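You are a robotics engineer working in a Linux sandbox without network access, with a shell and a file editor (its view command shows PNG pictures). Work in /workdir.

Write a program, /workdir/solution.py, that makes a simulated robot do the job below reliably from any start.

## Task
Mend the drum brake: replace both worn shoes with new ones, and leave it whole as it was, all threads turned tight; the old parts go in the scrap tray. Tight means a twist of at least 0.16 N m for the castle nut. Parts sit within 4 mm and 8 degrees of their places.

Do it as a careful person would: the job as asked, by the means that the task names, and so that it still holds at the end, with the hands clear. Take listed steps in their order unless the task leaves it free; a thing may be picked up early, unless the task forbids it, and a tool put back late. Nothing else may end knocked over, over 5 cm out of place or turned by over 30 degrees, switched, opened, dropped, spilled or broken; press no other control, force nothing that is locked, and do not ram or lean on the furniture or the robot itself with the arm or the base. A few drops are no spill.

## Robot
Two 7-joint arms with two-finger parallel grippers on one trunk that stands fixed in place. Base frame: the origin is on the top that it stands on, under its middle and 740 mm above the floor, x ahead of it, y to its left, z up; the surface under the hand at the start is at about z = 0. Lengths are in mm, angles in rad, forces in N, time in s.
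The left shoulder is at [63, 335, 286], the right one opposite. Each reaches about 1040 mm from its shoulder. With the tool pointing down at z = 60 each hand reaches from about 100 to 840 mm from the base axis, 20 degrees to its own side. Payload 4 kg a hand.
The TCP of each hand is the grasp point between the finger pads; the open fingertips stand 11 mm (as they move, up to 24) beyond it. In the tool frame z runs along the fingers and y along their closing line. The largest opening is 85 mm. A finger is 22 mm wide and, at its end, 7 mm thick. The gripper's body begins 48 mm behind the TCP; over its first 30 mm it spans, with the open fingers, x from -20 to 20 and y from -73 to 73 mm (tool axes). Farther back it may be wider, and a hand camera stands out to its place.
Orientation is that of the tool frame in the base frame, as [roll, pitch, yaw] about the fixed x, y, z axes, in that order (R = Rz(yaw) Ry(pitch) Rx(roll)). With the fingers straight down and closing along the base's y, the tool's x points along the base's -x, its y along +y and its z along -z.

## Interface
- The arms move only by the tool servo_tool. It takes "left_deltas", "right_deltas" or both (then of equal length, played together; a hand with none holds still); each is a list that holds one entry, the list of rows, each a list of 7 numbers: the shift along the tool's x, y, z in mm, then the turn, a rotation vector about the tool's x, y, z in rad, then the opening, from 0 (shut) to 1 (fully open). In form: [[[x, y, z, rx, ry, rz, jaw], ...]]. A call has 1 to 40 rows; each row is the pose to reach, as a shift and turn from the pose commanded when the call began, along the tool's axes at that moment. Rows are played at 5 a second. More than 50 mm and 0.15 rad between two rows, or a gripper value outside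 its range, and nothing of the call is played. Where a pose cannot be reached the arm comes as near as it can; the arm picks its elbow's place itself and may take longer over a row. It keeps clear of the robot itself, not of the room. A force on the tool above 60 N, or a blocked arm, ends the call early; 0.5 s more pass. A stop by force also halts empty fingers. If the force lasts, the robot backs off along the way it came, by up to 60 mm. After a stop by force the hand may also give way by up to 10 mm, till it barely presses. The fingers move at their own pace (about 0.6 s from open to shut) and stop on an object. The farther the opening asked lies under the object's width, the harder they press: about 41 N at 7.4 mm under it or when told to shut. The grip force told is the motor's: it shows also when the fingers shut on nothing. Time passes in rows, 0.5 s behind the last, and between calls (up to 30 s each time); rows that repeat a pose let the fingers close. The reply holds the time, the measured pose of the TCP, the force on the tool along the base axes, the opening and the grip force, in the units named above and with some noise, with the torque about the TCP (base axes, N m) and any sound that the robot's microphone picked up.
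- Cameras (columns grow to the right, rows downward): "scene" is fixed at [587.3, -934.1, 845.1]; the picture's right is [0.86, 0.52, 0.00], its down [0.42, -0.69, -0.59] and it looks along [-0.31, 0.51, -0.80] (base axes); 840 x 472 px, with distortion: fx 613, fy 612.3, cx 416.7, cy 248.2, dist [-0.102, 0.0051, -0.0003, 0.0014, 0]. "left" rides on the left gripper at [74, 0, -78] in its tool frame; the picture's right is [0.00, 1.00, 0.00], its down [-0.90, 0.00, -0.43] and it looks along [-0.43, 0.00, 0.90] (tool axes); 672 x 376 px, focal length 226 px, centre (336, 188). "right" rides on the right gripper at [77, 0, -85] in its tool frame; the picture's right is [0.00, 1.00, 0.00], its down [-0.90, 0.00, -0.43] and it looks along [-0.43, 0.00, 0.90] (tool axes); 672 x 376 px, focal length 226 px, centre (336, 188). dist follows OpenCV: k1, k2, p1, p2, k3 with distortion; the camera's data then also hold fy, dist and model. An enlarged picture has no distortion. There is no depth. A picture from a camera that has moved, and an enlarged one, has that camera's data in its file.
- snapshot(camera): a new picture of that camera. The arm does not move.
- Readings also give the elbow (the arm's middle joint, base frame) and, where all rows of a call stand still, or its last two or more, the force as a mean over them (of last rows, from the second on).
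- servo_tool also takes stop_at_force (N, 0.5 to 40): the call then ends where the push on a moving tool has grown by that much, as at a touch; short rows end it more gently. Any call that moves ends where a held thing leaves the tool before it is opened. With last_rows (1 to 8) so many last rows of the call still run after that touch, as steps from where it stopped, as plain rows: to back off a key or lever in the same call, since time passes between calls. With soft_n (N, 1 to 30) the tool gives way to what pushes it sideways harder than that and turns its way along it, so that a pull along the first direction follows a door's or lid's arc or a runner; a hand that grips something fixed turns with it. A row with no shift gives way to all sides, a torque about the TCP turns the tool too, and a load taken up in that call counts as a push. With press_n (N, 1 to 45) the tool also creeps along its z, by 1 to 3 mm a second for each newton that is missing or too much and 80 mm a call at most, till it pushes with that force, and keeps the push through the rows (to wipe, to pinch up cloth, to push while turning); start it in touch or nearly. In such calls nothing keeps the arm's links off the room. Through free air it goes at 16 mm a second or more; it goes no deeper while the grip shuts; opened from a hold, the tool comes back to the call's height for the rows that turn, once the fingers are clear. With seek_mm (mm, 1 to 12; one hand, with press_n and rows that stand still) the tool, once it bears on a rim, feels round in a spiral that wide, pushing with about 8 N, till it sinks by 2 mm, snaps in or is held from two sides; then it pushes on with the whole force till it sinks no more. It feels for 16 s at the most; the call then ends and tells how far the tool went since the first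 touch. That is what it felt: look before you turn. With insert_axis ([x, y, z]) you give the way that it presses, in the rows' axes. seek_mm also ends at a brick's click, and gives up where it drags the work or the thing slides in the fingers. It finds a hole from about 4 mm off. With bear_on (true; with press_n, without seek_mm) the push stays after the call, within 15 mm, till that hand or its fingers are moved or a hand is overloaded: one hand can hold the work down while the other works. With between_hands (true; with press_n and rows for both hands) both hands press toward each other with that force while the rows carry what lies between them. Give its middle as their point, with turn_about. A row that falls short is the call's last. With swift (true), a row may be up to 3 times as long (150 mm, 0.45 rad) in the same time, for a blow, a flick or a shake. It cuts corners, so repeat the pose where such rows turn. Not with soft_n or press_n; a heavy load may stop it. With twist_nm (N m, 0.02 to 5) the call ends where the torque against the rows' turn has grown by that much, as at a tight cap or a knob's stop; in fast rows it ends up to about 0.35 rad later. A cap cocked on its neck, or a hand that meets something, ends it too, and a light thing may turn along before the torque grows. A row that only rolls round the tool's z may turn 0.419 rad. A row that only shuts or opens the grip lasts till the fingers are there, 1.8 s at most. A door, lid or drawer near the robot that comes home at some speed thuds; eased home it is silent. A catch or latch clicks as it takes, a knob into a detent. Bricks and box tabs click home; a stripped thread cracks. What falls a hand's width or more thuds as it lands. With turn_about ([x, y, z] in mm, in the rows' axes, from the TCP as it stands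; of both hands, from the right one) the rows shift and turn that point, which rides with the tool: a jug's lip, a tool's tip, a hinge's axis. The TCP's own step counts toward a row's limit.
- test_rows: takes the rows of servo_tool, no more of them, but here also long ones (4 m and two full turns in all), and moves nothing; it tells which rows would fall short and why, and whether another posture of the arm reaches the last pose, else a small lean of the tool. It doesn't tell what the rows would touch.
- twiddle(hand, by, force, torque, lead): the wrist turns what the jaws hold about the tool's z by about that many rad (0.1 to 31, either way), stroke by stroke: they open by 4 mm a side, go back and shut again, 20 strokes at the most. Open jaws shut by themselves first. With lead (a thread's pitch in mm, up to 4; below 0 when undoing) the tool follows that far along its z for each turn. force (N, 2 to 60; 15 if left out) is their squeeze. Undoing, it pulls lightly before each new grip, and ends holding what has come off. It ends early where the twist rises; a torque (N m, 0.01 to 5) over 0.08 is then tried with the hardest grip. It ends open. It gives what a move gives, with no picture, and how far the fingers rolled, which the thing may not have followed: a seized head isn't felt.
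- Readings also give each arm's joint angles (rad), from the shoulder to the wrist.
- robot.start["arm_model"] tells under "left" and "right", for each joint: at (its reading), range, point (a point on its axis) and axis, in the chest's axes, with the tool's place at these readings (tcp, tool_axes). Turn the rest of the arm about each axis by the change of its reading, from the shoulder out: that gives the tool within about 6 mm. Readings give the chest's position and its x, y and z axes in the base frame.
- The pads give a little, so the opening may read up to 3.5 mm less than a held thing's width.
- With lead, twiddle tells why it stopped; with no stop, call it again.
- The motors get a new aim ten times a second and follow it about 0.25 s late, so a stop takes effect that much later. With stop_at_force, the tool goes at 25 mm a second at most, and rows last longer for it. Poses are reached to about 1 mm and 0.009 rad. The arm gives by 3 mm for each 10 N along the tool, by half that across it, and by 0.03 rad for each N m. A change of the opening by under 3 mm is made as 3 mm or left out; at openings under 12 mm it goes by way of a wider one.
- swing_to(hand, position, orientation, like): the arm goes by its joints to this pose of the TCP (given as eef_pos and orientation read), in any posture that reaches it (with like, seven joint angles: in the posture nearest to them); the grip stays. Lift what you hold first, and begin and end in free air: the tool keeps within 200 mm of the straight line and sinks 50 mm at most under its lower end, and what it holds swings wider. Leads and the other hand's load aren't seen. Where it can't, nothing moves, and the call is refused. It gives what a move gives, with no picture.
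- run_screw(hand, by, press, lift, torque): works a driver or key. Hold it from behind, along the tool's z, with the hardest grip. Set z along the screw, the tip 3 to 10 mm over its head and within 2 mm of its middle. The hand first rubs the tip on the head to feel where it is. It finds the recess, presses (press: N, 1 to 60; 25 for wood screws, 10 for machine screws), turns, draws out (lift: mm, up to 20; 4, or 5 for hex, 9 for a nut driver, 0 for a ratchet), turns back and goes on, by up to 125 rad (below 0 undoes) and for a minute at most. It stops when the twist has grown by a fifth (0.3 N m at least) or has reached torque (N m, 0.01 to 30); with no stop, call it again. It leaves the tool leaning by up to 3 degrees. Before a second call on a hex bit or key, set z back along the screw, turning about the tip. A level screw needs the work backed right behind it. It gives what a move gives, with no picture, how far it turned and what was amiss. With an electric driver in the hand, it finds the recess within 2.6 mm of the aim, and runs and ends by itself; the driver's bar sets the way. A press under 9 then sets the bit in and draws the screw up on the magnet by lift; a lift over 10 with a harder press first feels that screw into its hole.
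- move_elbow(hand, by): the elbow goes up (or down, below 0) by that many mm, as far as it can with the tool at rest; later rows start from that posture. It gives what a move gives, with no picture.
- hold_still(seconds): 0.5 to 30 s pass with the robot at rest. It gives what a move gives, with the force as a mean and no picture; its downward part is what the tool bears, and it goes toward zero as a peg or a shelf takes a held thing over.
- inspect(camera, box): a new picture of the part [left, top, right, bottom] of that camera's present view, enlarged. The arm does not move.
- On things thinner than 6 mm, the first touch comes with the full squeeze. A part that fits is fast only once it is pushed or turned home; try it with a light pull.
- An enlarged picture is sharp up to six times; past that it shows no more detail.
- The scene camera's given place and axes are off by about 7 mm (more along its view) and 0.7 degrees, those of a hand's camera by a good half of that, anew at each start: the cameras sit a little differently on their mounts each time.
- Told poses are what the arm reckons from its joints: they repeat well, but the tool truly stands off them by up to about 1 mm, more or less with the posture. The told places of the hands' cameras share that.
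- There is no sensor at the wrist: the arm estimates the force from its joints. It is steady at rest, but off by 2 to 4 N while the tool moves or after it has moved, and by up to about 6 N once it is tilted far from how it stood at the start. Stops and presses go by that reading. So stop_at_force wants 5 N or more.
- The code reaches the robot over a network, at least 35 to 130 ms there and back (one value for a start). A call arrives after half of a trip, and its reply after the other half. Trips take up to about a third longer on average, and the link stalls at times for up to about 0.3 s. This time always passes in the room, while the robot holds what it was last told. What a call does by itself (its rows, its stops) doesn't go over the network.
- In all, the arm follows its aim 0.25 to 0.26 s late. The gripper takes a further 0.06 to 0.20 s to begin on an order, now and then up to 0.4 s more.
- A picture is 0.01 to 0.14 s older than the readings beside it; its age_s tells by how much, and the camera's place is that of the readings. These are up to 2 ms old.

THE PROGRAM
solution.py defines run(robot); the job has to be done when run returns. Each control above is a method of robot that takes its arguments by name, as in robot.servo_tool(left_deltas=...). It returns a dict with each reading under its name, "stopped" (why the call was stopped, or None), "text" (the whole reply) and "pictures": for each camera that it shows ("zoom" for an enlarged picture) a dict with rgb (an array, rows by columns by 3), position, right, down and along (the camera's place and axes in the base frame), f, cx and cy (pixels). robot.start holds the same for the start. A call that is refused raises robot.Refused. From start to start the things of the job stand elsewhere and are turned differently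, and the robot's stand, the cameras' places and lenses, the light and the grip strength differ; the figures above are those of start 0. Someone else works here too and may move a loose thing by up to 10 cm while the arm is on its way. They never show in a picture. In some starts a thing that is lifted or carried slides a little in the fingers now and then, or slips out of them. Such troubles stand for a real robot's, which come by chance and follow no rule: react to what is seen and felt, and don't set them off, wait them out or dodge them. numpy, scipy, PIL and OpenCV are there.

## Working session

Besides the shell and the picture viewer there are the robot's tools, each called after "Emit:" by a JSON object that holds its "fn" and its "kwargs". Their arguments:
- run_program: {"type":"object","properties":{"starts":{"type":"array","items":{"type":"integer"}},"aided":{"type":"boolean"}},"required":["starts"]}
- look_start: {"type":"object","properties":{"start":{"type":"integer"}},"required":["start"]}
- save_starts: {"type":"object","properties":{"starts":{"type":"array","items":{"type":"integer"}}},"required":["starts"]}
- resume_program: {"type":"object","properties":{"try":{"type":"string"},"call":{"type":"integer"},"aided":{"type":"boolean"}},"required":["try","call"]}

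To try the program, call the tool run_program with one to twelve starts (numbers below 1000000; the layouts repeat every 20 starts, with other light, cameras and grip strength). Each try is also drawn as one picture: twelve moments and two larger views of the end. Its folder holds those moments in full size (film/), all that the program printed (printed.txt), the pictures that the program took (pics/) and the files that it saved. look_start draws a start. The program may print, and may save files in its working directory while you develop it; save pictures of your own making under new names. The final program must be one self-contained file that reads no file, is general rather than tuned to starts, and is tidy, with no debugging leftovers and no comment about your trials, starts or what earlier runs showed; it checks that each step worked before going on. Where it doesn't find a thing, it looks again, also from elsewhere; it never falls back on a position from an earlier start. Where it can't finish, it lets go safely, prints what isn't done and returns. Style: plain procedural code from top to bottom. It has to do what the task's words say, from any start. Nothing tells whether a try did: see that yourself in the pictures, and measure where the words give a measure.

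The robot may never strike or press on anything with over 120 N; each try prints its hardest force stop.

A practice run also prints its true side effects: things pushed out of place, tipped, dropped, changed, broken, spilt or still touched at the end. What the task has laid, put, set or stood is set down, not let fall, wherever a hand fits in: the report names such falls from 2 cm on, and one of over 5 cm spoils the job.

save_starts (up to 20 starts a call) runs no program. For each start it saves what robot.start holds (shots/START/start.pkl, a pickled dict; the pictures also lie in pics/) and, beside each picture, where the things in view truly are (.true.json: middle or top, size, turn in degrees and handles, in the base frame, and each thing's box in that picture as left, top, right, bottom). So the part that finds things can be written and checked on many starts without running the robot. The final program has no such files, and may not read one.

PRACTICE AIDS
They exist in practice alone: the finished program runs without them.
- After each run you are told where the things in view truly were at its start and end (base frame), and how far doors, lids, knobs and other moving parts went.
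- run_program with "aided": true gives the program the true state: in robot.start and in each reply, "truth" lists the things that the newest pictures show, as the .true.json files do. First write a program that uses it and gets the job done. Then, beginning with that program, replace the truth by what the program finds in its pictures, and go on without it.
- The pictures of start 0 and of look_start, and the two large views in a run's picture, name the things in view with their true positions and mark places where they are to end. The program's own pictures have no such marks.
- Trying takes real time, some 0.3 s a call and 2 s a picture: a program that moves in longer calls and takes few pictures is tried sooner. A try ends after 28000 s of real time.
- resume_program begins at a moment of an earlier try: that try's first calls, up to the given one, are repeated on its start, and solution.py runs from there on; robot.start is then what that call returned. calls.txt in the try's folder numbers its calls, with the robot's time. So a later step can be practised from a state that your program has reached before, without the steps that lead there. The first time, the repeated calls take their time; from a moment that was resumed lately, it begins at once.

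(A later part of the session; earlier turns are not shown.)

```bash
cd /workdir; cut -c1-220 runs/023_start41/log.txt | sed -n '12,200p' | grep -v elbow
```

```text
 43  302   glance nut True [ 271.8 -563.1    0. ] y90.0 t0.0 q 0.90 0.90 0.90 0.91 v11  TRUE d[-0.2 -0.1 -0.4] y90.0 t0
 43  302 plan washer to [ 487.5 -394.8   -0.3] y60.0 t0.0 G [ 0. -0. 25.] [-0.  0. -1.]  post [368.  -6.] [435.  -6.] tight 4.1 4.8 5s
 45  311   glance washer True [ 367.5 -466.4  101. ] y44.9 t0.0 q 0.88 0.87 0.82 0.81 v12  TRUE d[-0.5  0.6  0.1] y-45.0 t0
 50  325   take washer True w 29.4 z 164
 53  331   grip [ 0.5  0.1 -0. ] [-0. -0.  0.] q 0.96 0.96 0.95 v13 w 29.4  TRUE d[-0.4 -0.4 -0.7] y-30.0 t0
 55  336   bring -0.0 F [-0.6 -0.2  0.6]
 59  342   glance washer True [ 488.2 -394.4   -0.3] y60.0 t0.0 q 0.92 0.92 0.85 0.85 v14  TRUE d[ 0.2 -0.4 -0.2] y-29.0 t0
 59  342 plan drum to [ 439.5 -274.8   -0.5] y120.0 t0.0 G [-0. -0. 61.] [ 0.  0. -1.]  post [361.   3.] [393.  -8.] tight 0.1 0.0 0s
 61  347   glance drum True [ 367.7 -466.7   47. ] y99.0 t0.0 q 0.95 0.95 0.94 0.94 v15  TRUE d[-0.3  0.3  0.2] y-45.0 t0
 67  362   take drum True w 39.7 z 173
 70  369   grip [0.1 0.1 0. ] [ 0.  0. -0.] q 0.80 0.87 0.85 v16 w 39.7  TRUE d[-0.3  0.2  0.8] y-24.0 t0
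 72  374   bring 0.7 F [ 0.  -0.2 -2.5]
 76  381   glance drum False [ 439.5 -274.8   -0.5] y120.0 t0.0 q 0.71 0.70 0.91 0.91 v17  TRUE d[-0.5  0.2 -0.3] y-24.0 t0
 85  402     fits [ 439.6 -275.5    0.4] y48.3 t0.1 1.27 | [ 439.5 -275.3    0.3] y42.7 t0.1 0.92 | [ 439.5 -275.5    0.3] y-13.0 t0.2 0.85 |
 89  425   HUNT drum [ 440. -275.   27.] True [ 439.8 -275.3    0.6] y120.3 t0.2 .31 0.32 0.91 0.91 v23 16s  TRUE d[-0.2 -0.2  0.8] y-24.0 t0
 92  432 inside q 0.87 0.80 0.83 0.77 v24 [-0.2, -0.0, 0.1] [0.4, -0.2, 0.2] [-0.1, 0.1, 0.0] [-0.4, 0.3, -0.0]
 92  432 plan first spring to [ 571.5 -670.8    5.4] y120.0 t0.0 G [-13.   6.  22.] [ 0.24 -0.25 -0.94]  post [412.   1.] [696. -23.] tight 4.9 2.6 3s
 94  440   glance first spring True [ 346.  -488.1   66. ] y135.0 t0.0 q 0.79 0.80 0.82 0.83 v25  TRUE d[-1.  -0.1  0. ] y-45.0 t0
100  455   take first spring True w 11.5 z 150
103  463   grip [ 1.6  0.4 -0.1] [ 1.7  0.8 -0.5] q 0.24 0.49 0.49 0.57 v26 w 11.5  TRUE d[-1.   0.9 -1.1] y-60.0 t1
105  469   bring -0.3 F [ 0.2 -0.5  4.3]
109  476   glance first spring True [ 571.7 -671.9    5.4] y120.4 t0.0 q 0.86 0.86 0.84 0.85 v27  TRUE d[-0.3  0.1 -0.6] y-60.0 t0
109  476 plan second spring to [ 559.5 -442.8    5.4] y-30.0 t0.0 G [15.  6. 22.] [-0.24 -0.25 -0.94]  post [476. -32.] [600. -15.] tight 3.8 2.6 3s
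112  485   glance second spring True [ 388.6 -445.7   66. ] y-45.0 t0.0 q 0.77 0.77 0.79 0.80 v28  TRUE d[-0.4 -0.7  0. ] y-45.0 t0
118  500   take second spring True w 12.1 z 149
121  506   grip [ 1.3  0.  -1.1] [-0.6  1.1 -0.9] q 0.26 0.61 0.75 0.78 v29 w 12.1  TRUE d[-2.1  0.  -1.5] y-31.0 t8
123  512   bring -0.5 F [-0.1 -0.8  3. ]
127  518   glance second spring True [ 561.5 -442.8    5.4] y-29.4 t0.0 q 0.78 0.79 0.82 0.81 v30  TRUE d[-0.5 -0.8 -0.6] y-30.0 t0
127  518 plan first worn shoe to [ 287.4 -265.3    4. ] y135.1 t0.0 G [ 54. -19.  35.] [ 0.06  0.3  -0.95]  post [375.  38.] [332.   2.] tight 1.7 0.1 1s
129  525   glance first worn shoe True [ 368.1 -466.5   45. ] y135.3 t0.0 q 0.87 0.86 0.88 0.88 v31  TRUE d[ 0.3  0.2 -0.3] y135.0 t0
134  537   take first worn shoe True w 9.9 z 110
136  544     !  ['right hand out of reach, approached as far as the arm can: row 2 (row 2: the arm would meet the other arm; short by 5.0 mm and 0.0 rad)'] [265.8, -217.3, 80.4]
137  545     !  ['right hand out of reach, approached as far as the arm can: row 1 (row 1: the arm would meet the other arm; short by 10.0 mm and 0.0 rad)'] [265.8, -217.5, 80.4]
138  546     !  ['right hand out of reach, approached as far as the arm can: row 1'] [265.8, -217.5, 80.4]
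139  546     !  ['right hand out of reach, approached as far as the arm can: row 1 (row 1: the arm would meet the other arm; short by 3.0 mm and 0.0 rad)'] [265.8, -217.5, 80.4]
140  548     !  ['right hand out of reach, approached as far as the arm can: row 1 (row 1: the arm would meet the other arm; short by 3.0 mm and 0.0 rad)'] [265.8, -217.5, 80.4]
141  548     !  ['right hand out of reach, approached as far as the arm can: row 1 (row 1: the arm would meet the other arm; short by 10.0 mm and 0.0 rad)'] [265.8, -217.5, 80.4]
142  549     !  ['right hand out of reach, approached as far as the arm can: row 1'] [265.8, -217.5, 80.4]
143  550     !  ['right hand out of reach, approached as far as the arm can: row 1 (row 1: the arm would meet the other arm; short by 3.0 mm and 0.0 rad)'] [265.8, -217.5, 80.4]
143  550   bring inf F [-0.5 -1.3 -0.7]
143  550 replan [ 229.8 -210.4    4. ] y105.1 t0.0
144  551     !  ['right hand out of reach, approached as far as the arm can: row 1 (row 1: the arm would meet the other arm; short by 5.0 mm and 0.0 rad)'] [265.8, -217.5, 80.4]
145  552     !  ['right hand out of reach, approached as far as the arm can: row 1 (row 1: the arm would meet the other arm; short by 10.0 mm and 0.0 rad)'] [265.8, -217.5, 80.4]
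146  553     !  ['right hand out of reach, approached as far as the arm can: row 1'] [265.8, -217.5, 80.4]
147  554     !  ['right hand out of reach, approached as far as the arm can: row 1 (row 1: the arm would meet the other arm; short by 5.0 mm and 0.0 rad)'] [265.8, -217.5, 80.4]
147  554   bring inf F [-0.6 -1.3 -0.7]
147  554 replan [ 232.5 -211.7    4. ] y-164.9 t0.0
148  555     !  ['right hand out of reach, approached as far as the arm can: row 1 (row 1: the arm would meet the other arm; short by 5.0 mm and 0.0 rad)'] [265.8, -217.5, 80.4]
149  556     !  ['right hand out of reach, approached as far as the arm can: row 1 (row 1: the arm would meet the other arm; short by 10.0 mm and 0.0 rad)'] [265.8, -217.5, 80.4]
150  557     !  ['right hand out of reach, approached as far as the arm can: row 1'] [265.8, -217.5, 80.4]
151  558     !  ['right hand out of reach, approached as far as the arm can: row 1 (row 1: the arm would meet the other arm; short by 5.0 mm and 0.0 rad)'] [265.8, -217.5, 80.4]
151  558   bring inf F [-0.5 -1.2 -0.7]
153  560     !  ['right hand out of reach, approached as far as the arm can: row 1 (row 1: the arm would meet the other arm; short by 8.0 mm and 0.0 rad)'] [265.8, -217.5, 80.4]
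154  561     !  ['right hand out of reach, approached as far as the arm can: row 1 (row 1: the arm would meet the other arm; short by 14.0 mm and 0.0 rad)'] [265.8, -217.5, 80.4]
155  562     !  ['right hand out of reach, approached as far as the arm can: row 1 (row 1: the arm would meet the other arm; short by 10.0 mm and 0.0 rad)'] [265.8, -217.5, 80.4]
156  563     !  ['right hand out of reach, approached as far as the arm can: row 1'] [265.8, -217.5, 80.4]
157  564     !  ['right hand out of reach, approached as far as the arm can: row 1 (row 1: the arm would meet the other arm; short by 14.0 mm and 0.0 rad)'] [265.8, -217.5, 80.4]
158  564   glance first worn shoe False [ 290.7 -268.5   45.1] y135.0 t0.1 q 0.08 0.13 0.19 0.17 v32  TRUE d[ 3.   4.3 40.7] y136.0 t0
159  565     !  ['right hand out of reach, approached as far as the arm can: row 1 (row 1: the arm would meet the other arm; short by 14.0 mm and 0.0 rad)'] [265.8, -217.5, 80.4]
160  566     !  ['right hand out of reach, approached as far as the arm can: row 1 (row 1: the arm would meet the other arm; short by 10.0 mm and 0.0 rad)'] [265.8, -217.5, 80.4]
161  567     !  ['right hand out of reach, approached as far as the arm can: row 1'] [265.8, -217.5, 80.4]
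162  568     !  ['right hand out of reach, approached as far as the arm can: row 1 (row 1: the arm would meet the other arm; short by 15.0 mm and 0.0 rad)'] [265.8, -217.5, 80.4]
164  569     !  ['right hand out of reach, approached as far as the arm can: row 1 (row 1: the arm would meet the other arm; short by 15.0 mm and 0.0 rad)'] [265.8, -217.5, 80.4]
165  570     !  ['right hand out of reach, approached as far as the arm can: row 1 (row 1: the arm would meet the other arm; short by 10.0 mm and 0.0 rad)'] [265.8, -217.5, 80.4]
166  571     !  ['right hand out of reach, approached as far as the arm can: row 1'] [265.8, -217.5, 80.4]
167  572     !  ['right hand out of reach, approached as far as the arm can: row 1 (row 1: the arm would meet the other arm; short by 15.0 mm and 0.0 rad)'] [265.8, -217.5, 80.4]
169  573     !  ['right hand out of reach, approached as far as the arm can: row 1 (row 1: the arm would meet the other arm; short by 15.0 mm and 0.0 rad)'] [265.8, -217.5, 80.4]
170  574     !  ['right hand out of reach, approached as far as the arm can: row 1 (row 1: the arm would meet the other arm; short by 10.0 mm and 0.0 rad)'] [265.8, -217.5, 80.4]
171  575     !  ['right hand out of reach, approached as far as the arm can: row 1'] [265.8, -217.5, 80.4]
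172  576     !  ['right hand out of reach, approached as far as the arm can: row 1 (row 1: the arm would meet the other arm; short by 15.0 mm and 0.0 rad)'] [265.8, -217.5, 80.4]
174  577     !  ['right hand out of reach, approached as far as the arm can: row 1 (row 1: the arm would meet the other arm; short by 15.0 mm and 0.0 rad)'] [265.8, -217.5, 80.4]
175  578     !  ['right hand out of reach, approached as far as the arm can: row 1 (row 1: the arm would meet the other arm; short by 10.0 mm and 0.0 rad)'] [265.8, -217.5, 80.4]
176  579     !  ['right hand out of reach, approached as far as the arm can: row 1'] [265.8, -217.5, 80.4]
177  580     !  ['right hand out of reach, approached as far as the arm can: row 1 (row 1: the arm would meet the other arm; short by 15.0 mm and 0.0 rad)'] [265.8, -217.5, 80.4]
178  580     fits [ 300.8 -259.7    9.9] y-165.7 t100.1 1.38 | [ 309.3 -171.2   36.1] y113.1 t105.6 1.31 | [ 291.7 -133.7   65.7] y-55.5 t105.3 1.28 |
179  611     !  ['right hand out of reach, approached as far as the arm can: row 1 (row 1: the arm would meet the other arm; short by 18.0 mm and 0.0 rad)'] [265.8, -217.5, 80.4]
180  612     !  ['right hand out of reach, approached as far as the arm can: row 1 (row 1: the arm would meet the other arm; short by 10.0 mm and 0.0 rad)'] [265.8, -217.5, 80.4]
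181  613     !  ['right hand out of reach, approached as far as the arm can: row 1'] [265.8, -217.5, 80.4]
182  614     !  ['right hand out of reach, approached as far as the arm can: row 1 (row 1: the arm would meet the other arm; short by 18.0 mm and 0.0 rad)'] [265.8, -217.5, 80.4]
184  615     !  ['right hand out of reach, approached as far as the arm can: row 1 (row 1: the arm would meet the other arm; short by 18.0 mm and 0.0 rad)'] [265.8, -217.5, 80.4]
185  616     !  ['right hand out of reach, approached as far as the arm can: row 1 (row 1: the arm would meet the other arm; short by 10.0 mm and 0.0 rad)'] [265.8, -217.5, 80.4]
186  616     !  ['right hand out of reach, approached as far as the arm can: row 1'] [265.8, -217.5, 80.4]
187  617     !  ['right hand out of reach, approached as far as the arm can: row 1 (row 1: the arm would meet the other arm; short by 18.0 mm and 0.0 rad)'] [265.8, -217.5, 80.4]
188  617   HUNT first worn shoe [ 267. -245.   59.] True [ 312.6 -174.7   39. ] y117.0 t106.7 .89 0.91 0.79 0.74 v38 37s  TRUE d[ 47.1 104.5  41. ] y136.0 t0
188  617 plan first worn shoe NONE 108 0s
188  617 plan first worn shoe NONE 108 0s
188  617 plan first worn shoe NONE 96 0s
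188  617 plan first worn shoe to [413.9 -75.6  22.1] y-142.4 t46.7 G [41. 61. 11.] [-0.71 -0.71  0.  ] mk post [436. -76.] [391.   1.] tight 0.5 0.3 2s
189  625     !  ['right hand out of reach, approached as far as the arm can: row 4 (row 4: the arm would meet the other arm; short by 12.0 mm and 0.14 rad)'] [265.8, -217.5, 80.4]
190  626     !  ['right hand out of reach, approached as far as the arm can: row 1 (row 1: the arm would meet the other arm; short by 10.0 mm and 0.0 rad)'] [265.8, -217.5, 80.4]
191  627     !  ['right hand out of reach, approached as far as the arm can: row 1'] [265.8, -217.5, 80.4]
192  628     !  ['right hand out of reach, approached as far as the arm can: row 4 (row 4: the arm would meet the other arm; short by 12.0 mm and 0.14 rad)'] [265.8, -217.5, 80.4]
193  628   glance first worn shoe False [ 312.6 -174.7   39. ] y117.0 t106.7 q 0.45 0.45 0.56 0.77 v39  TRUE d[ 47.1 104.5  41. ] y136.0 t0
195  632   glance first worn shoe False [ 312.6 -174.7   39. ] y117.0 t106.7 q 0.25 0.26 0.67 0.63 v40  TRUE d[ 47.1 104.5  41. ] y136.0 t0
203  650     !  ['right hand out of reach, approached as far as the arm can: row 6 (row 6: the arm would meet the other arm; short by 11.0 mm and 0.157 rad)'] [378.4, -173.1, 210.1]
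205  653     !  ['right hand out of reach, approached as far as the arm can: row 1'] [374.6, -175.9, 231.2]
206  654     !  ['right hand out of reach, approached as far as the arm can: row 4 (row 4: the arm would meet the other arm; short by 19.0 mm and 0.122 rad)'] [375.2, -174.4, 229.7]
207  654     fits [ 300.6 -256.7    8.6] y-172.1 t92.2 1.09 | [ 179.8 -267.7   19.7] y24.6 t116.6 0.96 | [ 182.1 -143.5   20.5] y-18.5 t99.9 0.93 |
215  701   HUNT first worn shoe [ 311. -145.   59.] False [ 312.6 -174.7   39. ] y117.0 t106.7 .24 0.27 0.17 0.15 v48 36s  TRUE d[ 47.1 104.5  41. ] y136.0 t0
218  720     !  ['right hand out of reach, approached as far as the arm can: row 13 (row 13: joint 6, 7 at its end (1 is at the shoulder); short by 0.0 mm and 0.087 rad)'] [273.4, -507.6, 320.2]
222  732     !  ['right hand out of reach, approached as far as the arm can: row 1'] [273.3, -507.2, 349.9]
225  744     !  ['right hand out of reach, approached as far as the arm can: row 11 (row 11: joint 6, 7 at its end (1 is at the shoulder); short by 0.0 mm and 0.087 rad)'] [273.3, -507.7, 319.7]
230  760     !  ['right hand out of reach, approached as far as the arm can: row 6 (row 6: joint 6, 7 at its end (1 is at the shoulder); short by 2.0 mm and 0.052 rad)'] [355.4, -546.7, 318.4]
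234  772     !  ['right hand out of reach, approached as far as the arm can: row 1'] [355.1, -546.5, 348.5]
240  786   changed [[518.0, -491.0], [744.0, -673.0], [514.0, -245.0]]
249  806     fits [ 432.3 -417.5    8.2] y-58.9 t93.4 1.07 | [ 641.6 -469.7   -7.2] y-133.0 t100.3 1.02 | [ 438.3 -414.1   65.3] y-69.7 t99.4 0.99 |
258  855   HUNT first worn shoe [ 518. -491.    5.] False [ 312.6 -174.7   39. ] y117.0 t106.7 .00 0.00 0.00 0.00 v60 50s  TRUE d[ 47.1 104.5  41. ] y136.0 t0
266  874     fits [ 627.1 -768.5   -2.6] y27.8 t96.1 0.90 | [ 638.6 -768.6   64.2] y-45.2 t106.3 0.89 | [ 626.2 -754.9   23. ] y-27.9 t98.1 0.84 |
274  920   HUNT first worn shoe [ 744. -673.    5.] True [ 635.7 -766.8   73.3] y-36.1 t106.5 .41 0.41 0.44 0.54 v68 34s  TRUE d[ 214.4 -129.5   45.5] y134.0 t0
274  920 plan first worn shoe NONE 108 0s
274  920 plan first worn shoe NONE 108 0s
274  920 plan first worn shoe NONE 96 0s
274  920 plan first worn shoe to [ 508.1 -743.2   46. ] y-99.3 t48.9 G [ 15. -61.  11.] [ 0.71  0.71 -0.  ] mk post [621.   2.] [394. -81.] tight 0.5 0.0 0s
276  929   glance first worn shoe False [ 635.7 -766.8   73.3] y-36.1 t106.5 q 0.21 0.19 0.51 0.36 v69  TRUE d[ 214.4 -129.5   45.5] y134.0 t0
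282  942   take first worn shoe False w 31.9 z 173
283  946     !  ['right hand out of reach, approached as far as the arm can: row 11 (row 11: joint 4 at its end (1 is at the shoulder); short by 3.0 mm and 0.035 rad)'] [642.8, -753.4, 163.9]
284  947     !  ['right hand out of reach, approached as far as the arm can: row 2 (row 2: joint 4 at its end (1 is at the shoulder); short by 9.0 mm and 0.0 rad)'] [641.9, -752.8, 174.9]
285  950     !  ['right hand out of reach, approached as far as the arm can: row 1'] [641.6, -753.0, 175.0]
286  952     !  ['right hand out of reach, approached as far as the arm can: row 4 (row 4: joint 4 at its end (1 is at the shoulder); short by 9.0 mm and 0.035 rad)'] [641.6, -753.1, 173.9]
287  952   glance first worn shoe False [ 635.7 -766.8   73.3] y-36.1 t106.5 q 0.12 0.13 0.29 0.52 v70  TRUE d[ 214.4 -129.5   45.5] y134.0 t0
296  973     fits [ 626.  -764.6   58.4] y-53.3 t99.1 1.01 | [ 610.5 -883.9   11.7] y-22.3 t101.7 0.95 | [ 636.1 -762.    65.3] y-49.1 t108.6 0.95 |
304 1019   HUNT first worn shoe [ 668. -774.   59.] False [ 635.7 -766.8   73.3] y-36.1 t106.5 .00 0.00 0.00 0.00 v78 42s  TRUE d[ 214.4 -129.5   45.5] y134.0 t0
313 1040   changed [[524.0, -277.0], [372.0, -235.0], [388.0, -335.0]]
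322 1060     fits [ 586.5 -396.3   -7.6] y53.4 t103.2 1.07 | [ 417.5 -396.5   16.7] y-1.4 t106.8 1.05 | [ 594.4 -363.2   61.7] y-87.8 t114.0 1.04 |
330 1106   HUNT first worn shoe [ 524. -277.    5.] False [ 635.7 -766.8   73.3] y-36.1 t106.5 .41 0.43 0.18 0.22 v90 44s  TRUE d[ 214.4 -129.5   45.5] y134.0 t0
338 1127     fits [ 263.4 -253.9   64.9] y62.2 t122.6 0.99 | [ 255.5 -252.2   58.9] y44.1 t117.7 0.98 | [ 266.4 -258.1   67.5] y66.3 t127.3 0.96 |
346 1174   HUNT first worn shoe [ 372. -235.    5.] False [ 635.7 -766.8   73.3] y-36.1 t106.5 .22 0.13 0.29 0.43 v98 47s  TRUE d[ 214.4 -129.5   45.5] y134.0 t0
355 1198     fits [ 448.3 -415.3   62.7] y149.3 t106.2 1.04 | [ 299.  -258.5    8.8] y-20.1 t103.5 1.02 | [ 435.  -416.3    2.4] y-173.4 t96.1 1.00 |
363 1247   HUNT first worn shoe [ 388. -335.    5.] False [ 635.7 -766.8   73.3] y-36.1 t106.5 47 0.47 0.27 0.25 v106 65s  TRUE d[ 214.4 -129.5   45.5] y134.0 t0
371 1267     fits [ 409.5 -362.7   45.3] y153.7 t113.1 0.95 | [ 300.9 -519.     6.4] y67.3 t105.3 0.89 | [ 290.3 -511.8   -4.3] y42.9 t104.0 0.00 |
380 1313   HUNT first worn shoe [ 368. -467.    0.] False [ 635.7 -766.8   73.3] y-36.1 t106.5 00 0.00 0.28 0.23 v114 63s  TRUE d[ 214.4 -129.5   45.5] y134.0 t0
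389 1334     fits [ 410.8 -399.8    5. ] y107.7 t98.4 1.07 | [ 415.5 -406.9    6.4] y110.0 t100.2 1.06 | [ 408.5 -396.9    5.9] y86.9 t98.1 1.04 |
398 1381   HUNT first worn shoe [ 440. -275.    1.] False [ 635.7 -766.8   73.3] y-36.1 t106.5 18 0.19 0.11 0.14 v122 46s  TRUE d[ 214.4 -129.5   45.5] y134.0 t0
407 1404     fits [ 286.5 -271.2   -5.6] y61.7 t90.9 1.08 | [ 293.2 -265.9    2.9] y-160.2 t94.2 1.05 | [ 274.1 -143.2   12.1] y-88.6 t101.0 0.99 |
416 1451   HUNT first worn shoe [ 232. -210.    0.] False [ 635.7 -766.8   73.3] y-36.1 t106.5 31 0.29 0.00 0.00 v130 43s  TRUE d[ 214.4 -129.5   45.5] y134.0 t0
```

```bash
cd /workdir; cut -c1-220 runs/023_start54/log.txt | grep -n -E "False|!|HUNT|fits|drum|changed"; echo; cut -c1-240 runs/023_start44/log.txt | grep -v twiddle | sed -n '1,3p;22,200p'
```

```text
19: 59  340 plan drum to [ 595.6 -503.1   -0.5] y120.0 t0.0 G [-0. -0. 61.] [ 0.  0. -1.]  post [361. -12.] [569.   3.] tight 0.2 0.0 1s
20: 61  344   glance drum True [ 367.8 -466.9   47. ] y98.9 t0.0 q 0.93 0.93 0.93 0.93 v15  TRUE d[-0.2  0.1  0.2] y-45.0 t0
21: 67  360   take drum True w 39.6 z 173
24: 76  379   glance drum False [ 595.6 -503.1   -0.5] y120.0 t0.0 q 0.61 0.58 0.92 0.92 v17  TRUE d[-0.4 -0.1 -0.3] y-24.0 t0
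26: 85  400     fits [ 595.7 -503.6   -0.1] y48.2 t0.2 1.31 | [ 595.6 -503.5   -0.1] y42.1 t0.3 0.94 | [ 595.6 -503.6   -0.5] y55.5 t0.2 0.90 |
27: 89  424   HUNT drum [ 596. -503.   27.] True [ 596.1 -503.6    0.8] y120.1 t0.1 .18 0.21 0.90 0.90 v23 18s  TRUE d[ 0.1 -0.6  1. ] y-24.0 t0
44:136  539   glance tray False [ 230.2 -208.6    0. ] y134.7 t0.0 q 0.54 0.54 0.72 0.73 v32  TRUE d[ 0.2  0.4 -0.8] y-45.0 t0
45:147  562     fits [ 229.7 -208.5   -0.1] y134.8 t0.1 1.45 | [ 222.3 -214.8    6.9] y44.7 t4.7 1.04 | [ 213.2 -180.2    2.2] y171.4 t5.3 0.31 |
46:151  584   HUNT tray [ 230. -209.   17.] True [ 230.4 -208.3    0.9] y134.9 t0.0 .16 0.16 0.68 0.68 v38 15s  TRUE d[0.4 0.7 0.2] y-45.0 t0
87:256  831 plan drum to [ 367.6 -467.1   47. ] y98.9 t0.0 G [-0. -0. 61.] [ 0.  0. -1.]  post [569.   3.] [361. -12.] tight 0.2 0.0 0s
88:258  836   glance drum True [ 595.9 -504.     0.8] y120.2 t0.1 q 0.91 0.91 0.92 0.92 v61  TRUE d[-0.1 -1.   1. ] y-24.0 t0
89:263  850   take drum True w 39.6 z 100
90:264  854     ! stopped in row 12 (right hand): the held thing left the tool; the commanded pose is now th [] [506.8, -489.9, 133.6]
92:266  857   glance drum False [ 507.  -490.1   73. ] y112.1 t0.3 q 0.14 0.16 0.15 0.17 v62  TRUE d[-24.1   4.   65.2] y-29.0 t7
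93:275  877     fits [ 534.9 -498.7   63. ] y-47.0 t167.5 1.18 | [ 535.4 -498.    62.6] y10.8 t168.0 1.17 | [ 535.3 -498.3   62.1] y-32.8 t167.9 1.16 |
94:279  904   HUNT drum [ 507. -490.  100.] True [ 537.  -498.3   63.5] y90.5 t166.4 .47 0.55 0.52 0.53 v68 20s  TRUE d[ 0.3 -1.3  2.1] y-29.0 t7
95:279  904 plan drum NONE 1 0s
96:279  904 plan drum NONE 96 0s
97:279  904 plan drum NONE 576 0s

 13   25     elbow [147.9, -658.1, 534.9] [104. -54.  47. 113.  38. 107.  60.]
 21   36 calibrate 0.78 [ 297.1 -395.9    0. ] y45.0 t0.0 [1.8 0.1 4.7]
 21   36 survey tray [ 160.3 -139.5    0. ] y134.9 t0.0 first new shoe [ 498.5 -600.4    0. ] y-36.5 t0.0 second new shoe [ 329.5 -622.1    0. ] y43.8 t0.0
 77  377   glance drum False [ 441.1 -503.9   -0.5] y90.0 t0.0 q 0.58 0.58 0.84 0.84 v17  TRUE d[-0.9  0.1 -0.3] y-54.0 t0
 86  397     fits [ 441.5 -504.3   -0. ] y18.1 t0.3 1.17 | [ 441.4 -504.2    0.4] y84.6 t0.4 0.89 | [ 441.3 -504.2    0.4] y12.6 t0.3 0.89 |
 90  426   HUNT drum [ 441. -504.   27.] True [ 441.5 -504.3    0.7] y90.2 t0.1 .28 0.30 0.84 0.85 v23 22s  TRUE d[-0.5 -0.2  0.9] y-54.0 t0
 92  431 inside q 0.82 0.68 0.84 0.61 v24 [0.0, 0.1, 0.1] [0.7, 0.0, 0.1] [-0.4, -0.2, 0.1] [-0.4, 0.1, -0.6]
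 92  431 plan first spring to [ 429.1 -719.9    5.4] y120.0 t0.0 G [-15.   6.  22.] [ 0.24 -0.25 -0.94]  post [317.   1.] [626. -12.] tight 5.0 2.6 3s
 94  438   glance first spring True [ 275.3 -417.2   66. ] y135.0 t0.0 q 0.61 0.61 0.73 0.73 v25  TRUE d[-0.7 -0.2  0. ] y-45.0 t0
100  452   take first spring True w 12.0 z 146
102  461     elbow [236.0, -642.1, 506.9] [117. -59. 152.  64.  21.  76. -23.]
103  461   grip [ 2.5 -0.3 -2.6] [-2.3  1.2  1.6] q 0.25 0.44 0.45 0.52 v26 w 12.0  TRUE d[-1.2  2.2 -1.7] y-59.0 t10
105  466   bring -1.4 F [ 2.  -0.6  4. ]
109  473   glance first spring True [ 429.6 -722.8    5.4] y119.9 t0.0 q 0.83 0.83 0.83 0.83 v27  TRUE d[-0.4  0.2 -0.6] y-60.0 t0
109  473 plan second spring to [ 489.1 -395.9    5.4] y0.0 t0.0 G [15.  6. 22.] [-0.24 -0.25 -0.94]  post [395. -40.] [525.   7.] tight 3.9 2.6 3s
112  483   glance second spring False [ 318.3 -374.2   66. ] y-45.6 t0.0 q 0.53 0.53 0.73 0.73 v28  TRUE d[0.3 0.8 0. ] y-44.0 t0
114  486   glance second spring False [ 318.3 -374.2   66. ] y-45.6 t0.0 q 0.61 0.58 0.74 0.74 v29  TRUE d[0.3 0.8 0. ] y-44.0 t0
122  504     fits [ 317.8 -374.1   68.6] y136.0 t7.8 1.09 | [ 320.5 -376.3   64.6] y131.3 t93.9 0.86 | [ 320.5 -376.3   64.7] y-48.7 t86.1 0.86 |
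126  528   HUNT second spring [ 318. -374.   66.] True [ 317.9 -374.7   67.5] y135.9 t3.1 .28 0.32 0.66 0.68 v35 17s  TRUE d[-0.1  0.3  1.5] y-44.0 t0
126  528 plan second spring to [ 489.1 -395.9    5.4] y180.0 t0.0 G [-7. -6. 23.] [ 0.    0.26 -0.97]  post [351. -48.] [444.   9.] tight 3.2 0.5 3s
128  537   glance second spring True [ 317.7 -374.5   67.5] y135.7 t3.1 q 0.70 0.69 0.79 0.77 v36  TRUE d[-0.3  0.5  1.5] y-44.0 t0
132  546     ! stopped in row 2 (right hand): the force on the tool passed its limit at 60 N (the reading ['stops so far: 1, the hardest at 60 N'] [328.7, -374.4, 94.2]
133  547     !  ['stops so far: 1, the hardest at 60 N'] [328.7, -374.2, 93.1]
134  550     !  ['stops so far: 1, the hardest at 60 N'] [341.9, -361.8, 149.6]
134  550   take second spring False w 16.0 z 150
135  552     !  ['stops so far: 1, the hardest at 60 N'] [302.8, -348.0, 161.1]
136  552   glance second spring True [ 316.7 -376.    67.5] y135.2 t3.1 q 0.73 0.72 0.72 0.75 v37  TRUE d[-0.3 -1.   1.5] y-45.0 t0
136  552 plan second spring to [ 489.1 -395.9    5.4] y180.0 t0.0 G [-9. -6. 23.] [ 0.    0.26 -0.97]  post [352. -48.] [446.   9.] tight 5.1 0.5 3s
137  558     !  ['stops so far: 1, the hardest at 60 N'] [323.5, -339.6, 161.3]
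138  558   glance second spring True [ 316.9 -375.3   67.5] y135.0 t3.1 q 0.69 0.69 0.77 0.78 v38  TRUE d[-0.1 -0.3  1.5] y-45.0 t0
139  561     !  ['stops so far: 1, the hardest at 60 N'] [341.6, -363.9, 147.0]
140  566     !  ['stops so far: 1, the hardest at 60 N'] [328.5, -376.3, 90.3]
141  566     !  ['stops so far: 1, the hardest at 60 N'] [328.5, -376.3, 90.2]
142  568     !  ['stops so far: 1, the hardest at 60 N'] [330.4, -375.2, 93.6]
143  569     !  ['stops so far: 1, the hardest at 60 N'] [330.6, -375.2, 93.9]
144  572     !  ['stops so far: 1, the hardest at 60 N'] [342.1, -363.6, 147.1]
144  572   take second spring False w 16.0 z 147
145  574     !  ['stops so far: 1, the hardest at 60 N'] [302.0, -348.7, 161.7]
146  574   glance second spring True [ 316.9 -376.    67.5] y135.0 t3.1 q 0.70 0.70 0.72 0.71 v39  TRUE d[-0.1  0.   1.5] y-45.0 t0
146  574 plan second spring to [ 489.1 -395.9    5.4] y180.0 t0.0 G [ 7. -6. 23.] [ 0.    0.26 -0.97]  post [342. -50.] [430.   9.] tight 4.8 0.5 3s
147  580     !  ['stops so far: 1, the hardest at 60 N'] [313.0, -328.7, 161.1]
148  580   glance second spring True [ 317.  -375.9   67.5] y134.9 t3.1 q 0.69 0.70 0.77 0.75 v40  TRUE d[-0.   0.1  1.5] y-45.0 t0
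149  583     !  ['stops so far: 1, the hardest at 60 N'] [330.5, -352.7, 147.3]
150  587     !  ['stops so far: 1, the hardest at 60 N'] [317.3, -364.7, 92.8]
151  588     !  ['stops so far: 1, the hardest at 60 N'] [317.0, -365.4, 90.3]
152  590     !  ['stops so far: 1, the hardest at 60 N'] [319.3, -364.4, 93.7]
153  591     !  ['stops so far: 1, the hardest at 60 N'] [319.3, -364.5, 93.9]
154  594     !  ['stops so far: 1, the hardest at 60 N'] [330.6, -352.5, 147.2]
154  594   take second spring False w 16.0 z 147
155  596     !  ['stops so far: 1, the hardest at 60 N'] [303.7, -349.3, 161.7]
156  596   glance second spring True [ 316.9 -376.3   67.5] y134.9 t3.1 q 0.68 0.68 0.67 0.70 v41  TRUE d[-0.1 -0.3  1.5] y-45.0 t0
156  596 plan second spring to [ 489.1 -395.9    5.4] y180.0 t0.0 G [ 9. -6. 23.] [ 0.    0.26 -0.97]  post [341. -51.] [428.   9.] tight 5.2 0.5 3s
157  602     !  ['stops so far: 1, the hardest at 60 N'] [311.3, -327.6, 161.6]
158  602   glance second spring True [ 317.4 -375.7   67.5] y134.8 t3.1 q 0.64 0.64 0.73 0.72 v42  TRUE d[0.4 0.3 1.5] y-45.0 t0
159  605     !  ['stops so far: 1, the hardest at 60 N'] [329.8, -351.1, 147.7]
160  610     !  ['stops so far: 1, the hardest at 60 N'] [316.9, -363.6, 92.7]
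161  610     !  ['stops so far: 1, the hardest at 60 N'] [316.5, -364.2, 90.4]
162  612     ! stopped in row 1 (right hand): the force on the tool passed its limit at 60 N (the reading ['stops so far: 2, the hardest at 60 N'] [318.0, -363.1, 94.0]
163  613     !  ['stops so far: 2, the hardest at 60 N'] [317.9, -363.1, 94.1]
164  616     !  ['stops so far: 2, the hardest at 60 N'] [330.7, -351.1, 149.7]
164  616   take second spring False w 16.0 z 150
165  618     !  ['stops so far: 2, the hardest at 60 N'] [302.9, -349.6, 161.1]
166  618   glance second spring True [ 316.6 -375.9   67.5] y134.9 t3.1 q 0.71 0.71 0.71 0.71 v43  TRUE d[-0.4  0.1  1.5] y-45.0 t0
166  618 plan second spring to [ 489.1 -395.9    5.4] y180.0 t0.0 G [-15.  -6.  22.] [ 0.24  0.25 -0.94]  post [404. -42.] [525.   7.] tight 3.5 2.6 3s
167  625     !  ['stops so far: 2, the hardest at 60 N'] [342.1, -356.1, 165.1]
168  625   glance second spring True [ 317.1 -375.9   67.5] y134.8 t3.1 q 0.70 0.69 0.77 0.74 v44  TRUE d[0.1 0.1 1.5] y-45.0 t0
169  627     !  ['stops so far: 2, the hardest at 60 N'] [355.9, -379.4, 144.1]
170  632     !  ['stops so far: 2, the hardest at 60 N'] [332.4, -381.6, 88.8]
171  633     !  ['stops so far: 2, the hardest at 60 N'] [332.4, -381.6, 88.8]
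172  634     !  ['stops so far: 2, the hardest at 60 N'] [332.9, -381.4, 88.8]
173  638     !  ['stops so far: 2, the hardest at 60 N'] [332.3, -380.9, 148.9]
174  639     !  ['stops so far: 2, the hardest at 60 N'] [332.7, -381.2, 151.5]
174  639   take second spring True w 12.4 z 152
175  644     !  ['stops so far: 2, the hardest at 60 N'] [503.6, -395.7, 68.5]
175  644     elbow [342.0, -556.0, 502.0] [139. -60. 120.  91.  49.  76. -31.]
176  645     !  ['stops so far: 2, the hardest at 60 N'] [503.4, -395.9, 68.6]
177  645   grip [ 0.9  0.1 -0.2] [-0.3 -0.  -1.2] q 0.25 0.58 0.62 0.61 v45 w 12.4  TRUE d[-1.3 -0.5  0.4] y-2.0 t12
178  647     !  ['stops so far: 2, the hardest at 60 N'] [504.5, -395.5, 68.5]
179  651     ! stopped in row 16 (right hand): the force on the tool changed by as much as was asked; the ['stops so far: 2, the hardest at 60 N'] [504.7, -395.6, 29.6]
179  651   bring 1.0 F [1.2 1.1 1.5]
180  652     !  ['stops so far: 2, the hardest at 60 N'] [504.7, -395.7, 29.5]
181  654     !  ['stops so far: 2, the hardest at 60 N'] [519.2, -395.3, 88.0]
182  657     !  ['stops so far: 2, the hardest at 60 N'] [459.0, -395.6, 99.6]
183  657   glance second spring True [ 489.3 -394.4    5.4] y179.9 t0.0 q 0.79 0.79 0.80 0.83 v46  TRUE d[-0.7 -0.4 -0.6] y0.0 t0
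183  657 plan first worn shoe to [ 215.6 -195.3    4. ] y134.9 t0.0 G [ 54. -19.  35.] [ 0.06  0.3  -0.95]  post [308.  26.] [322. -16.] tight 1.7 0.1 1s
184  663     !  ['stops so far: 2, the hardest at 60 N'] [267.5, -347.6, 161.0]
185  663   glance first worn shoe True [ 296.8 -396.2   45. ] y135.6 t0.0 q 0.77 0.77 0.81 0.80 v47  TRUE d[-0.2  0.4 -0.3] y135.0 t0
186  666     !  ['stops so far: 2, the hardest at 60 N'] [287.1, -335.5, 137.2]
187  670     !  ['stops so far: 2, the hardest at 60 N'] [271.5, -345.2, 80.5]
188  671     !  ['stops so far: 2, the hardest at 60 N'] [271.6, -345.3, 80.7]
189  672     !  ['stops so far: 2, the hardest at 60 N'] [270.5, -344.7, 80.4]
190  675     !  ['stops so far: 2, the hardest at 60 N'] [271.9, -345.1, 109.1]
190  675   take first worn shoe True w 10.1 z 109
191  680     !  ['stops so far: 2, the hardest at 60 N'] [205.7, -158.0, 83.1]
192  681     !  ['right hand out of reach, approached as far as the arm can: row 2 (row 2: joint 1 at its end (1 is at the shoulder); short by 6.0 mm and 0.0 rad)', 'stops so far: 2, the hardest at 60 N'] [196.3, -147.1, 81.4]
192  681     elbow [446.0, -349.9, 453.1] [175. -67.  91. 131.  55.  75. -86.]
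193  682     !  ['stops so far: 2, the hardest at 60 N'] [195.8, -147.8, 111.6]
194  684     !  ['right hand out of reach, approached as far as the arm can: row 1', 'stops so far: 2, the hardest at 60 N'] [195.8, -147.9, 111.5]
195  686     !  ['right hand out of reach, approached as far as the arm can: row 5 (row 5: joint 1 at its end (1 is at the shoulder); short by 3.0 mm and 0.0 rad)', 'stops so far: 2, the hardest at 60 N'] [193.4, -144.9, 90.2]
196  687     !  ['right hand out of reach, approached as far as the arm can: row 4 (row 4: joint 1 at its end (1 is at the shoulder); short by 10.0 mm and 0.0 rad)', 'stops so far: 2, the hardest at 60 N'] [194.0, -145.2, 89.0]
197  689     !  ['stops so far: 2, the hardest at 60 N'] [193.7, -145.5, 118.9]
198  690     !  ['right hand out of reach, approached as far as the arm can: row 1', 'stops so far: 2, the hardest at 60 N'] [193.5, -145.4, 118.8]
199  692     !  ['right hand out of reach, approached as far as the arm can: row 6 (row 6: joint 1 at its end (1 is at the shoulder); short by 7.0 mm and 0.0 rad)', 'stops so far: 2, the hardest at 60 N'] [193.3, -144.7, 90.1]
199  692   bring inf F [3.6 0.6 2.3]
199  692 replan [ 160.9 -141.5    4. ] y-165.1 t0.0
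200  694     !  ['right hand out of reach, approached as far as the arm can: row 4 (row 4: joint 1 at its end (1 is at the shoulder); short by 12.0 mm and 0.122 rad)', 'stops so far: 2, the hardest at 60 N'] [194.0, -144.0, 90.3]
201  695     !  ['stops so far: 2, the hardest at 60 N'] [194.0, -144.1, 120.4]
201  695     elbow [426.9, -358.9, 490.9] [174. -62.  87. 128.  47.  76. -82.]
202  697     !  ['right hand out of reach, approached as far as the arm can: row 1', 'stops so far: 2, the hardest at 60 N'] [193.6, -144.2, 120.5]
203  698     !  ['right hand out of reach, approached as far as the arm can: row 4 (row 4: joint 1 at its end (1 is at the shoulder); short by 8.0 mm and 0.052 rad)', 'stops so far: 2, the hardest at 60 N'] [189.2, -143.1, 114.4]
203  698   bring inf F [ 3.9 -2.2  1.7]
203  698 replan [ 216.  -105.3    4. ] y-135.1 t0.0
204  700     !  ['right hand out of reach, approached as far as the arm can: row 4 (row 4: joint 1 at its end (1 is at the shoulder); short by 12.0 mm and 0.14 rad)', 'stops so far: 2, the hardest at 60 N'] [189.8, -142.5, 114.1]
205  702     !  ['stops so far: 2, the hardest at 60 N'] [190.0, -142.7, 143.7]
206  703     !  ['right hand out of reach, approached as far as the arm can: row 1', 'stops so far: 2, the hardest at 60 N'] [189.5, -142.7, 143.5]
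207  705     !  ['right hand out of reach, approached as far as the arm can: row 4 (row 4: joint 1 at its end (1 is at the shoulder); short by 4.0 mm and 0.052 rad)', 'stops so far: 2, the hardest at 60 N'] [189.8, -141.2, 135.4]
207  705   bring inf F [2.6 0.4 0.9]
208  706     !  ['stops so far: 2, the hardest at 60 N'] [189.6, -141.3, 135.4]
209  709     !  ['stops so far: 2, the hardest at 60 N'] [203.6, -129.9, 193.0]
210  712     !  ['stops so far: 2, the hardest at 60 N'] [172.6, -187.6, 218.8]
211  712   glance first worn shoe False [ 222.2 -187.2   99.3] y143.6 t1.2 q 0.18 0.16 0.18 0.19 v48  TRUE d[ 6.1 -8.4 95.2] y135.0 t0
212  717     !  ['stops so far: 2, the hardest at 60 N'] [122.0, -143.9, 211.4]
213  718     !  ['stops so far: 2, the hardest at 60 N'] [122.1, -143.9, 211.5]
215  723     !  ['stops so far: 2, the hardest at 60 N'] [171.2, -239.4, 211.9]
217  727     !  ['stops so far: 2, the hardest at 60 N'] [267.9, -191.3, 211.4]
217  727     elbow [395.0, -476.8, 494.0] [155. -61.  58. 128.  48.  94. -18.]
219  732     !  ['stops so far: 2, the hardest at 60 N'] [219.1, -95.4, 211.5]
220  732     fits [212.7 -72.1  13.1] y-144.1 t105.0 1.10 | [218.3 -84.4   0.7] y168.8 t93.8 0.99 | [ 212.4 -197.6    3.7] y45.9 t90.1 0.96 |
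221  766     !  ['stops so far: 2, the hardest at 60 N'] [161.5, -127.5, 153.6]
223  769     !  ['stops so far: 2, the hardest at 60 N'] [247.8, -103.4, 154.0]
225  774     !  ['stops so far: 2, the hardest at 60 N'] [168.0, -133.3, 145.0]
227  777     !  ['stops so far: 2, the hardest at 60 N'] [255.9, -112.3, 145.2]
228  777   HUNT first worn shoe [ 195. -167.  113.] False [ 222.2 -187.2   99.3] y143.6 t1.2 .14 0.12 0.15 0.17 v56 37s  TRUE d[ 6.1 -8.4 95.2] y135.0 t0
229  783     !  ['stops so far: 2, the hardest at 60 N'] [286.9, -274.5, 144.4]
230  788     !  ['stops so far: 2, the hardest at 60 N'] [200.1, -446.0, 320.4]
232  792     !  ['stops so far: 2, the hardest at 60 N'] [336.1, -487.3, 320.0]
234  797     !  ['stops so far: 2, the hardest at 60 N'] [377.4, -352.3, 319.2]
236  802     !  ['stops so far: 2, the hardest at 60 N'] [242.0, -311.7, 319.8]
237  802   changed [[587.0, -356.0], [389.0, -62.0], [269.0, -104.0]]
238  806     !  ['stops so far: 2, the hardest at 60 N'] [579.6, -327.1, 299.8]
239  809     !  ['stops so far: 2, the hardest at 60 N'] [658.6, -330.6, 299.8]
241  813     !  ['stops so far: 2, the hardest at 60 N'] [612.2, -427.6, 212.4]
243  818     !  ['stops so far: 2, the hardest at 60 N'] [515.4, -380.7, 211.5]
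245  822     !  ['stops so far: 2, the hardest at 60 N'] [562.5, -283.6, 267.6]
246  822     fits [ 562.8 -363.7   59.9] y157.0 t102.9 1.08 | [ 578.3 -372.6   66.8] y-159.4 t104.0 1.03 | [ 569.4 -358.1   61.1] y-165.4 t110.1 1.00 |
247  857     !  ['stops so far: 2, the hardest at 60 N'] [556.5, -289.2, 266.5]
249  860     !  ['stops so far: 2, the hardest at 60 N'] [490.6, -350.9, 150.3]
251  867     !  ['stops so far: 2, the hardest at 60 N'] [590.4, -313.2, 262.1]
253  871     !  ['stops so far: 2, the hardest at 60 N'] [522.6, -372.4, 143.5]
254  871   HUNT first worn shoe [ 587. -356.    5.] False [ 222.2 -187.2   99.3] y143.6 t1.2 .22 0.24 0.29 0.34 v68 47s  TRUE d[ 6.1 -8.4 95.2] y135.0 t0
255  879     !  ['stops so far: 2, the hardest at 60 N'] [383.9, -71.5, 199.6]
256  880     !  ['right hand out of reach, approached as far as the arm can: row 2 (row 2: joint 1, 7 at its end (1 is at the shoulder); short by 6.0 mm and 0.017 rad)', 'stops so far: 2, the hardest at 60 N'] [358.0, -49.3, 172.7]
257  881     !  ['stops so far: 2, the hardest at 60 N'] [357.8, -50.3, 203.4]
258  882     !  ['right hand out of reach, approached as far as the arm can: row 1', 'stops so far: 2, the hardest at 60 N'] [358.1, -50.3, 202.9]
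259  884     !  ['right hand out of reach, approached as far as the arm can: row 5 (row 5: joint 1, 7 at its end (1 is at the shoulder); short by 14.0 mm and 0.035 rad)', 'stops so far: 2, the hardest at 60 N'] [346.2, -42.3, 203.6]
261  888     !  ['stops so far: 2, the hardest at 60 N'] [351.7, -128.3, 211.3]
263  892     !  ['right hand out of reach, approached as far as the arm can: row 13 (row 13: the arm would meet the other arm; short by 6.0 mm and 0.035 rad)', 'stops so far: 2, the hardest at 60 N'] [435.2, -110.4, 228.0]
263  892     elbow [418.9, -429.1, 482.9] [163. -63.  76.  98.  61.  97. -20.]
264  893     !  ['the left forearm leant on something, up to 34 N', 'hardest press of base, trunk or arm so far: 34 N', 'stops so far: 2, the hardest at 60 N'] [433.2, -112.1, 256.5]
265  896     !  ['right hand out of reach, approached as far as the arm can: row 1', 'the left forearm leant on something, up to 38 N', 'hardest press of base, trunk or arm so far: 36 N', 'stops so far: 2, the hardes [433.3, -112.2, 256.0]
266  897     ! stopped in row 7 (left hand): the arm was blocked (hand on the other arm); the commanded p ['right hand out of reach, approached as far as the arm can: row 6 (row 6: the arm would meet the other arm; short by 13.0 mm and 0.12
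268  899     ! stopped in row 7 (left hand): the arm was blocked (hand on the other arm); the commanded p ['right hand out of reach, approached as far as the arm can: row 6 (row 6: the arm would meet the other arm; short by 7.0 mm and 0.105
269  901     !  ['the left forearm leant on something, up to 13 N', 'hardest press of base, trunk or arm so far: 102 N', 'stops so far: 4, the hardest at 60 N'] [447.3, -104.0, 279.3]
270  902     !  ['right hand out of reach, approached as far as the arm can: row 1', 'the left forearm leant on something, up to 14 N', 'hardest press of base, trunk or arm so far: 102 N', 'stops so far: 4, the harde [447.4, -103.5, 279.4]
271  904     ! stopped in row 6 (left hand): the arm was blocked (hand on the other arm); the commanded p ['right hand out of reach, approached as far as the arm can: row 6 (row 6: the arm would meet the other arm; short by 8.0 mm and 0.105
272  904     fits [ 367.3 -170.6   13.3] y-2.6 t107.0 1.06 | [ 384.6 -128.7   26.9] y128.8 t94.8 1.00 | [242.5 -74.4  72. ] y-37.6 t119.8 0.88 |
273  938     !  ['the left forearm leant on something, up to 7 N', 'hardest press of base, trunk or arm so far: 102 N', 'stops so far: 5, the hardest at 60 N'] [338.5, -177.1, 150.1]
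275  942     !  ['hardest press of base, trunk or arm so far: 102 N', 'stops so far: 5, the hardest at 60 N'] [424.1, -205.0, 270.2]
277  947     !  ['hardest press of base, trunk or arm so far: 102 N', 'stops so far: 5, the hardest at 60 N'] [332.6, -125.9, 165.1]
279  950     !  ['hardest press of base, trunk or arm so far: 102 N', 'stops so far: 5, the hardest at 60 N'] [420.8, -140.7, 230.4]
280  950   HUNT first worn shoe [389. -62.   5.] False [ 222.2 -187.2   99.3] y143.6 t1.2 .10 0.13 0.30 0.27 v76 47s  TRUE d[ 6.1 -8.4 95.2] y135.0 t0
281  956     !  ['right hand out of reach, approached as far as the arm can: row 16 (row 16: joint 1 at its end (1 is at the shoulder); short by 8.0 mm and 0.07 rad)', 'hardest press of base, trunk or arm so far: 102 [303.4, -35.7, 216.3]
282  957     !  ['hardest press of base, trunk or arm so far: 102 N', 'stops so far: 5, the hardest at 60 N'] [303.1, -36.1, 245.7]
283  958     !  ['right hand out of reach, approached as far as the arm can: row 1', 'hardest press of base, trunk or arm so far: 102 N', 'stops so far: 5, the hardest at 60 N'] [303.1, -36.1, 246.0]
284  960     !  ['right hand out of reach, approached as far as the arm can: row 5 (row 5: joint 1 at its end (1 is at the shoulder); short by 10.0 mm and 0.035 rad)', 'hardest press of base, trunk or arm so far: 102 [300.9, -34.1, 224.6]
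286  964     !  ['hardest press of base, trunk or arm so far: 102 N', 'stops so far: 5, the hardest at 60 N'] [339.5, -130.9, 211.9]
288  969     !  ['hardest press of base, trunk or arm so far: 102 N', 'stops so far: 5, the hardest at 60 N'] [241.8, -175.1, 211.8]
290  974     !  ['hardest press of base, trunk or arm so far: 102 N', 'stops so far: 5, the hardest at 60 N'] [197.9, -76.5, 212.5]
291  974     fits [ 330.7 -229.5    8.6] y128.1 t93.8 0.94 | [ 328.9 -228.3   -4. ] y124.3 t92.6 0.93 | [ 209.3 -204.8   11.5] y63.7 t100.4 0.92 |
292 1007     !  ['hardest press of base, trunk or arm so far: 102 N', 'stops so far: 5, the hardest at 60 N'] [319.5, -156.3, 150.7]
294 1010     !  ['hardest press of base, trunk or arm so far: 102 N', 'stops so far: 5, the hardest at 60 N'] [287.4, -240.4, 150.7]
296 1015     !  ['hardest press of base, trunk or arm so far: 102 N', 'stops so far: 5, the hardest at 60 N'] [323.2, -159.8, 139.9]
```

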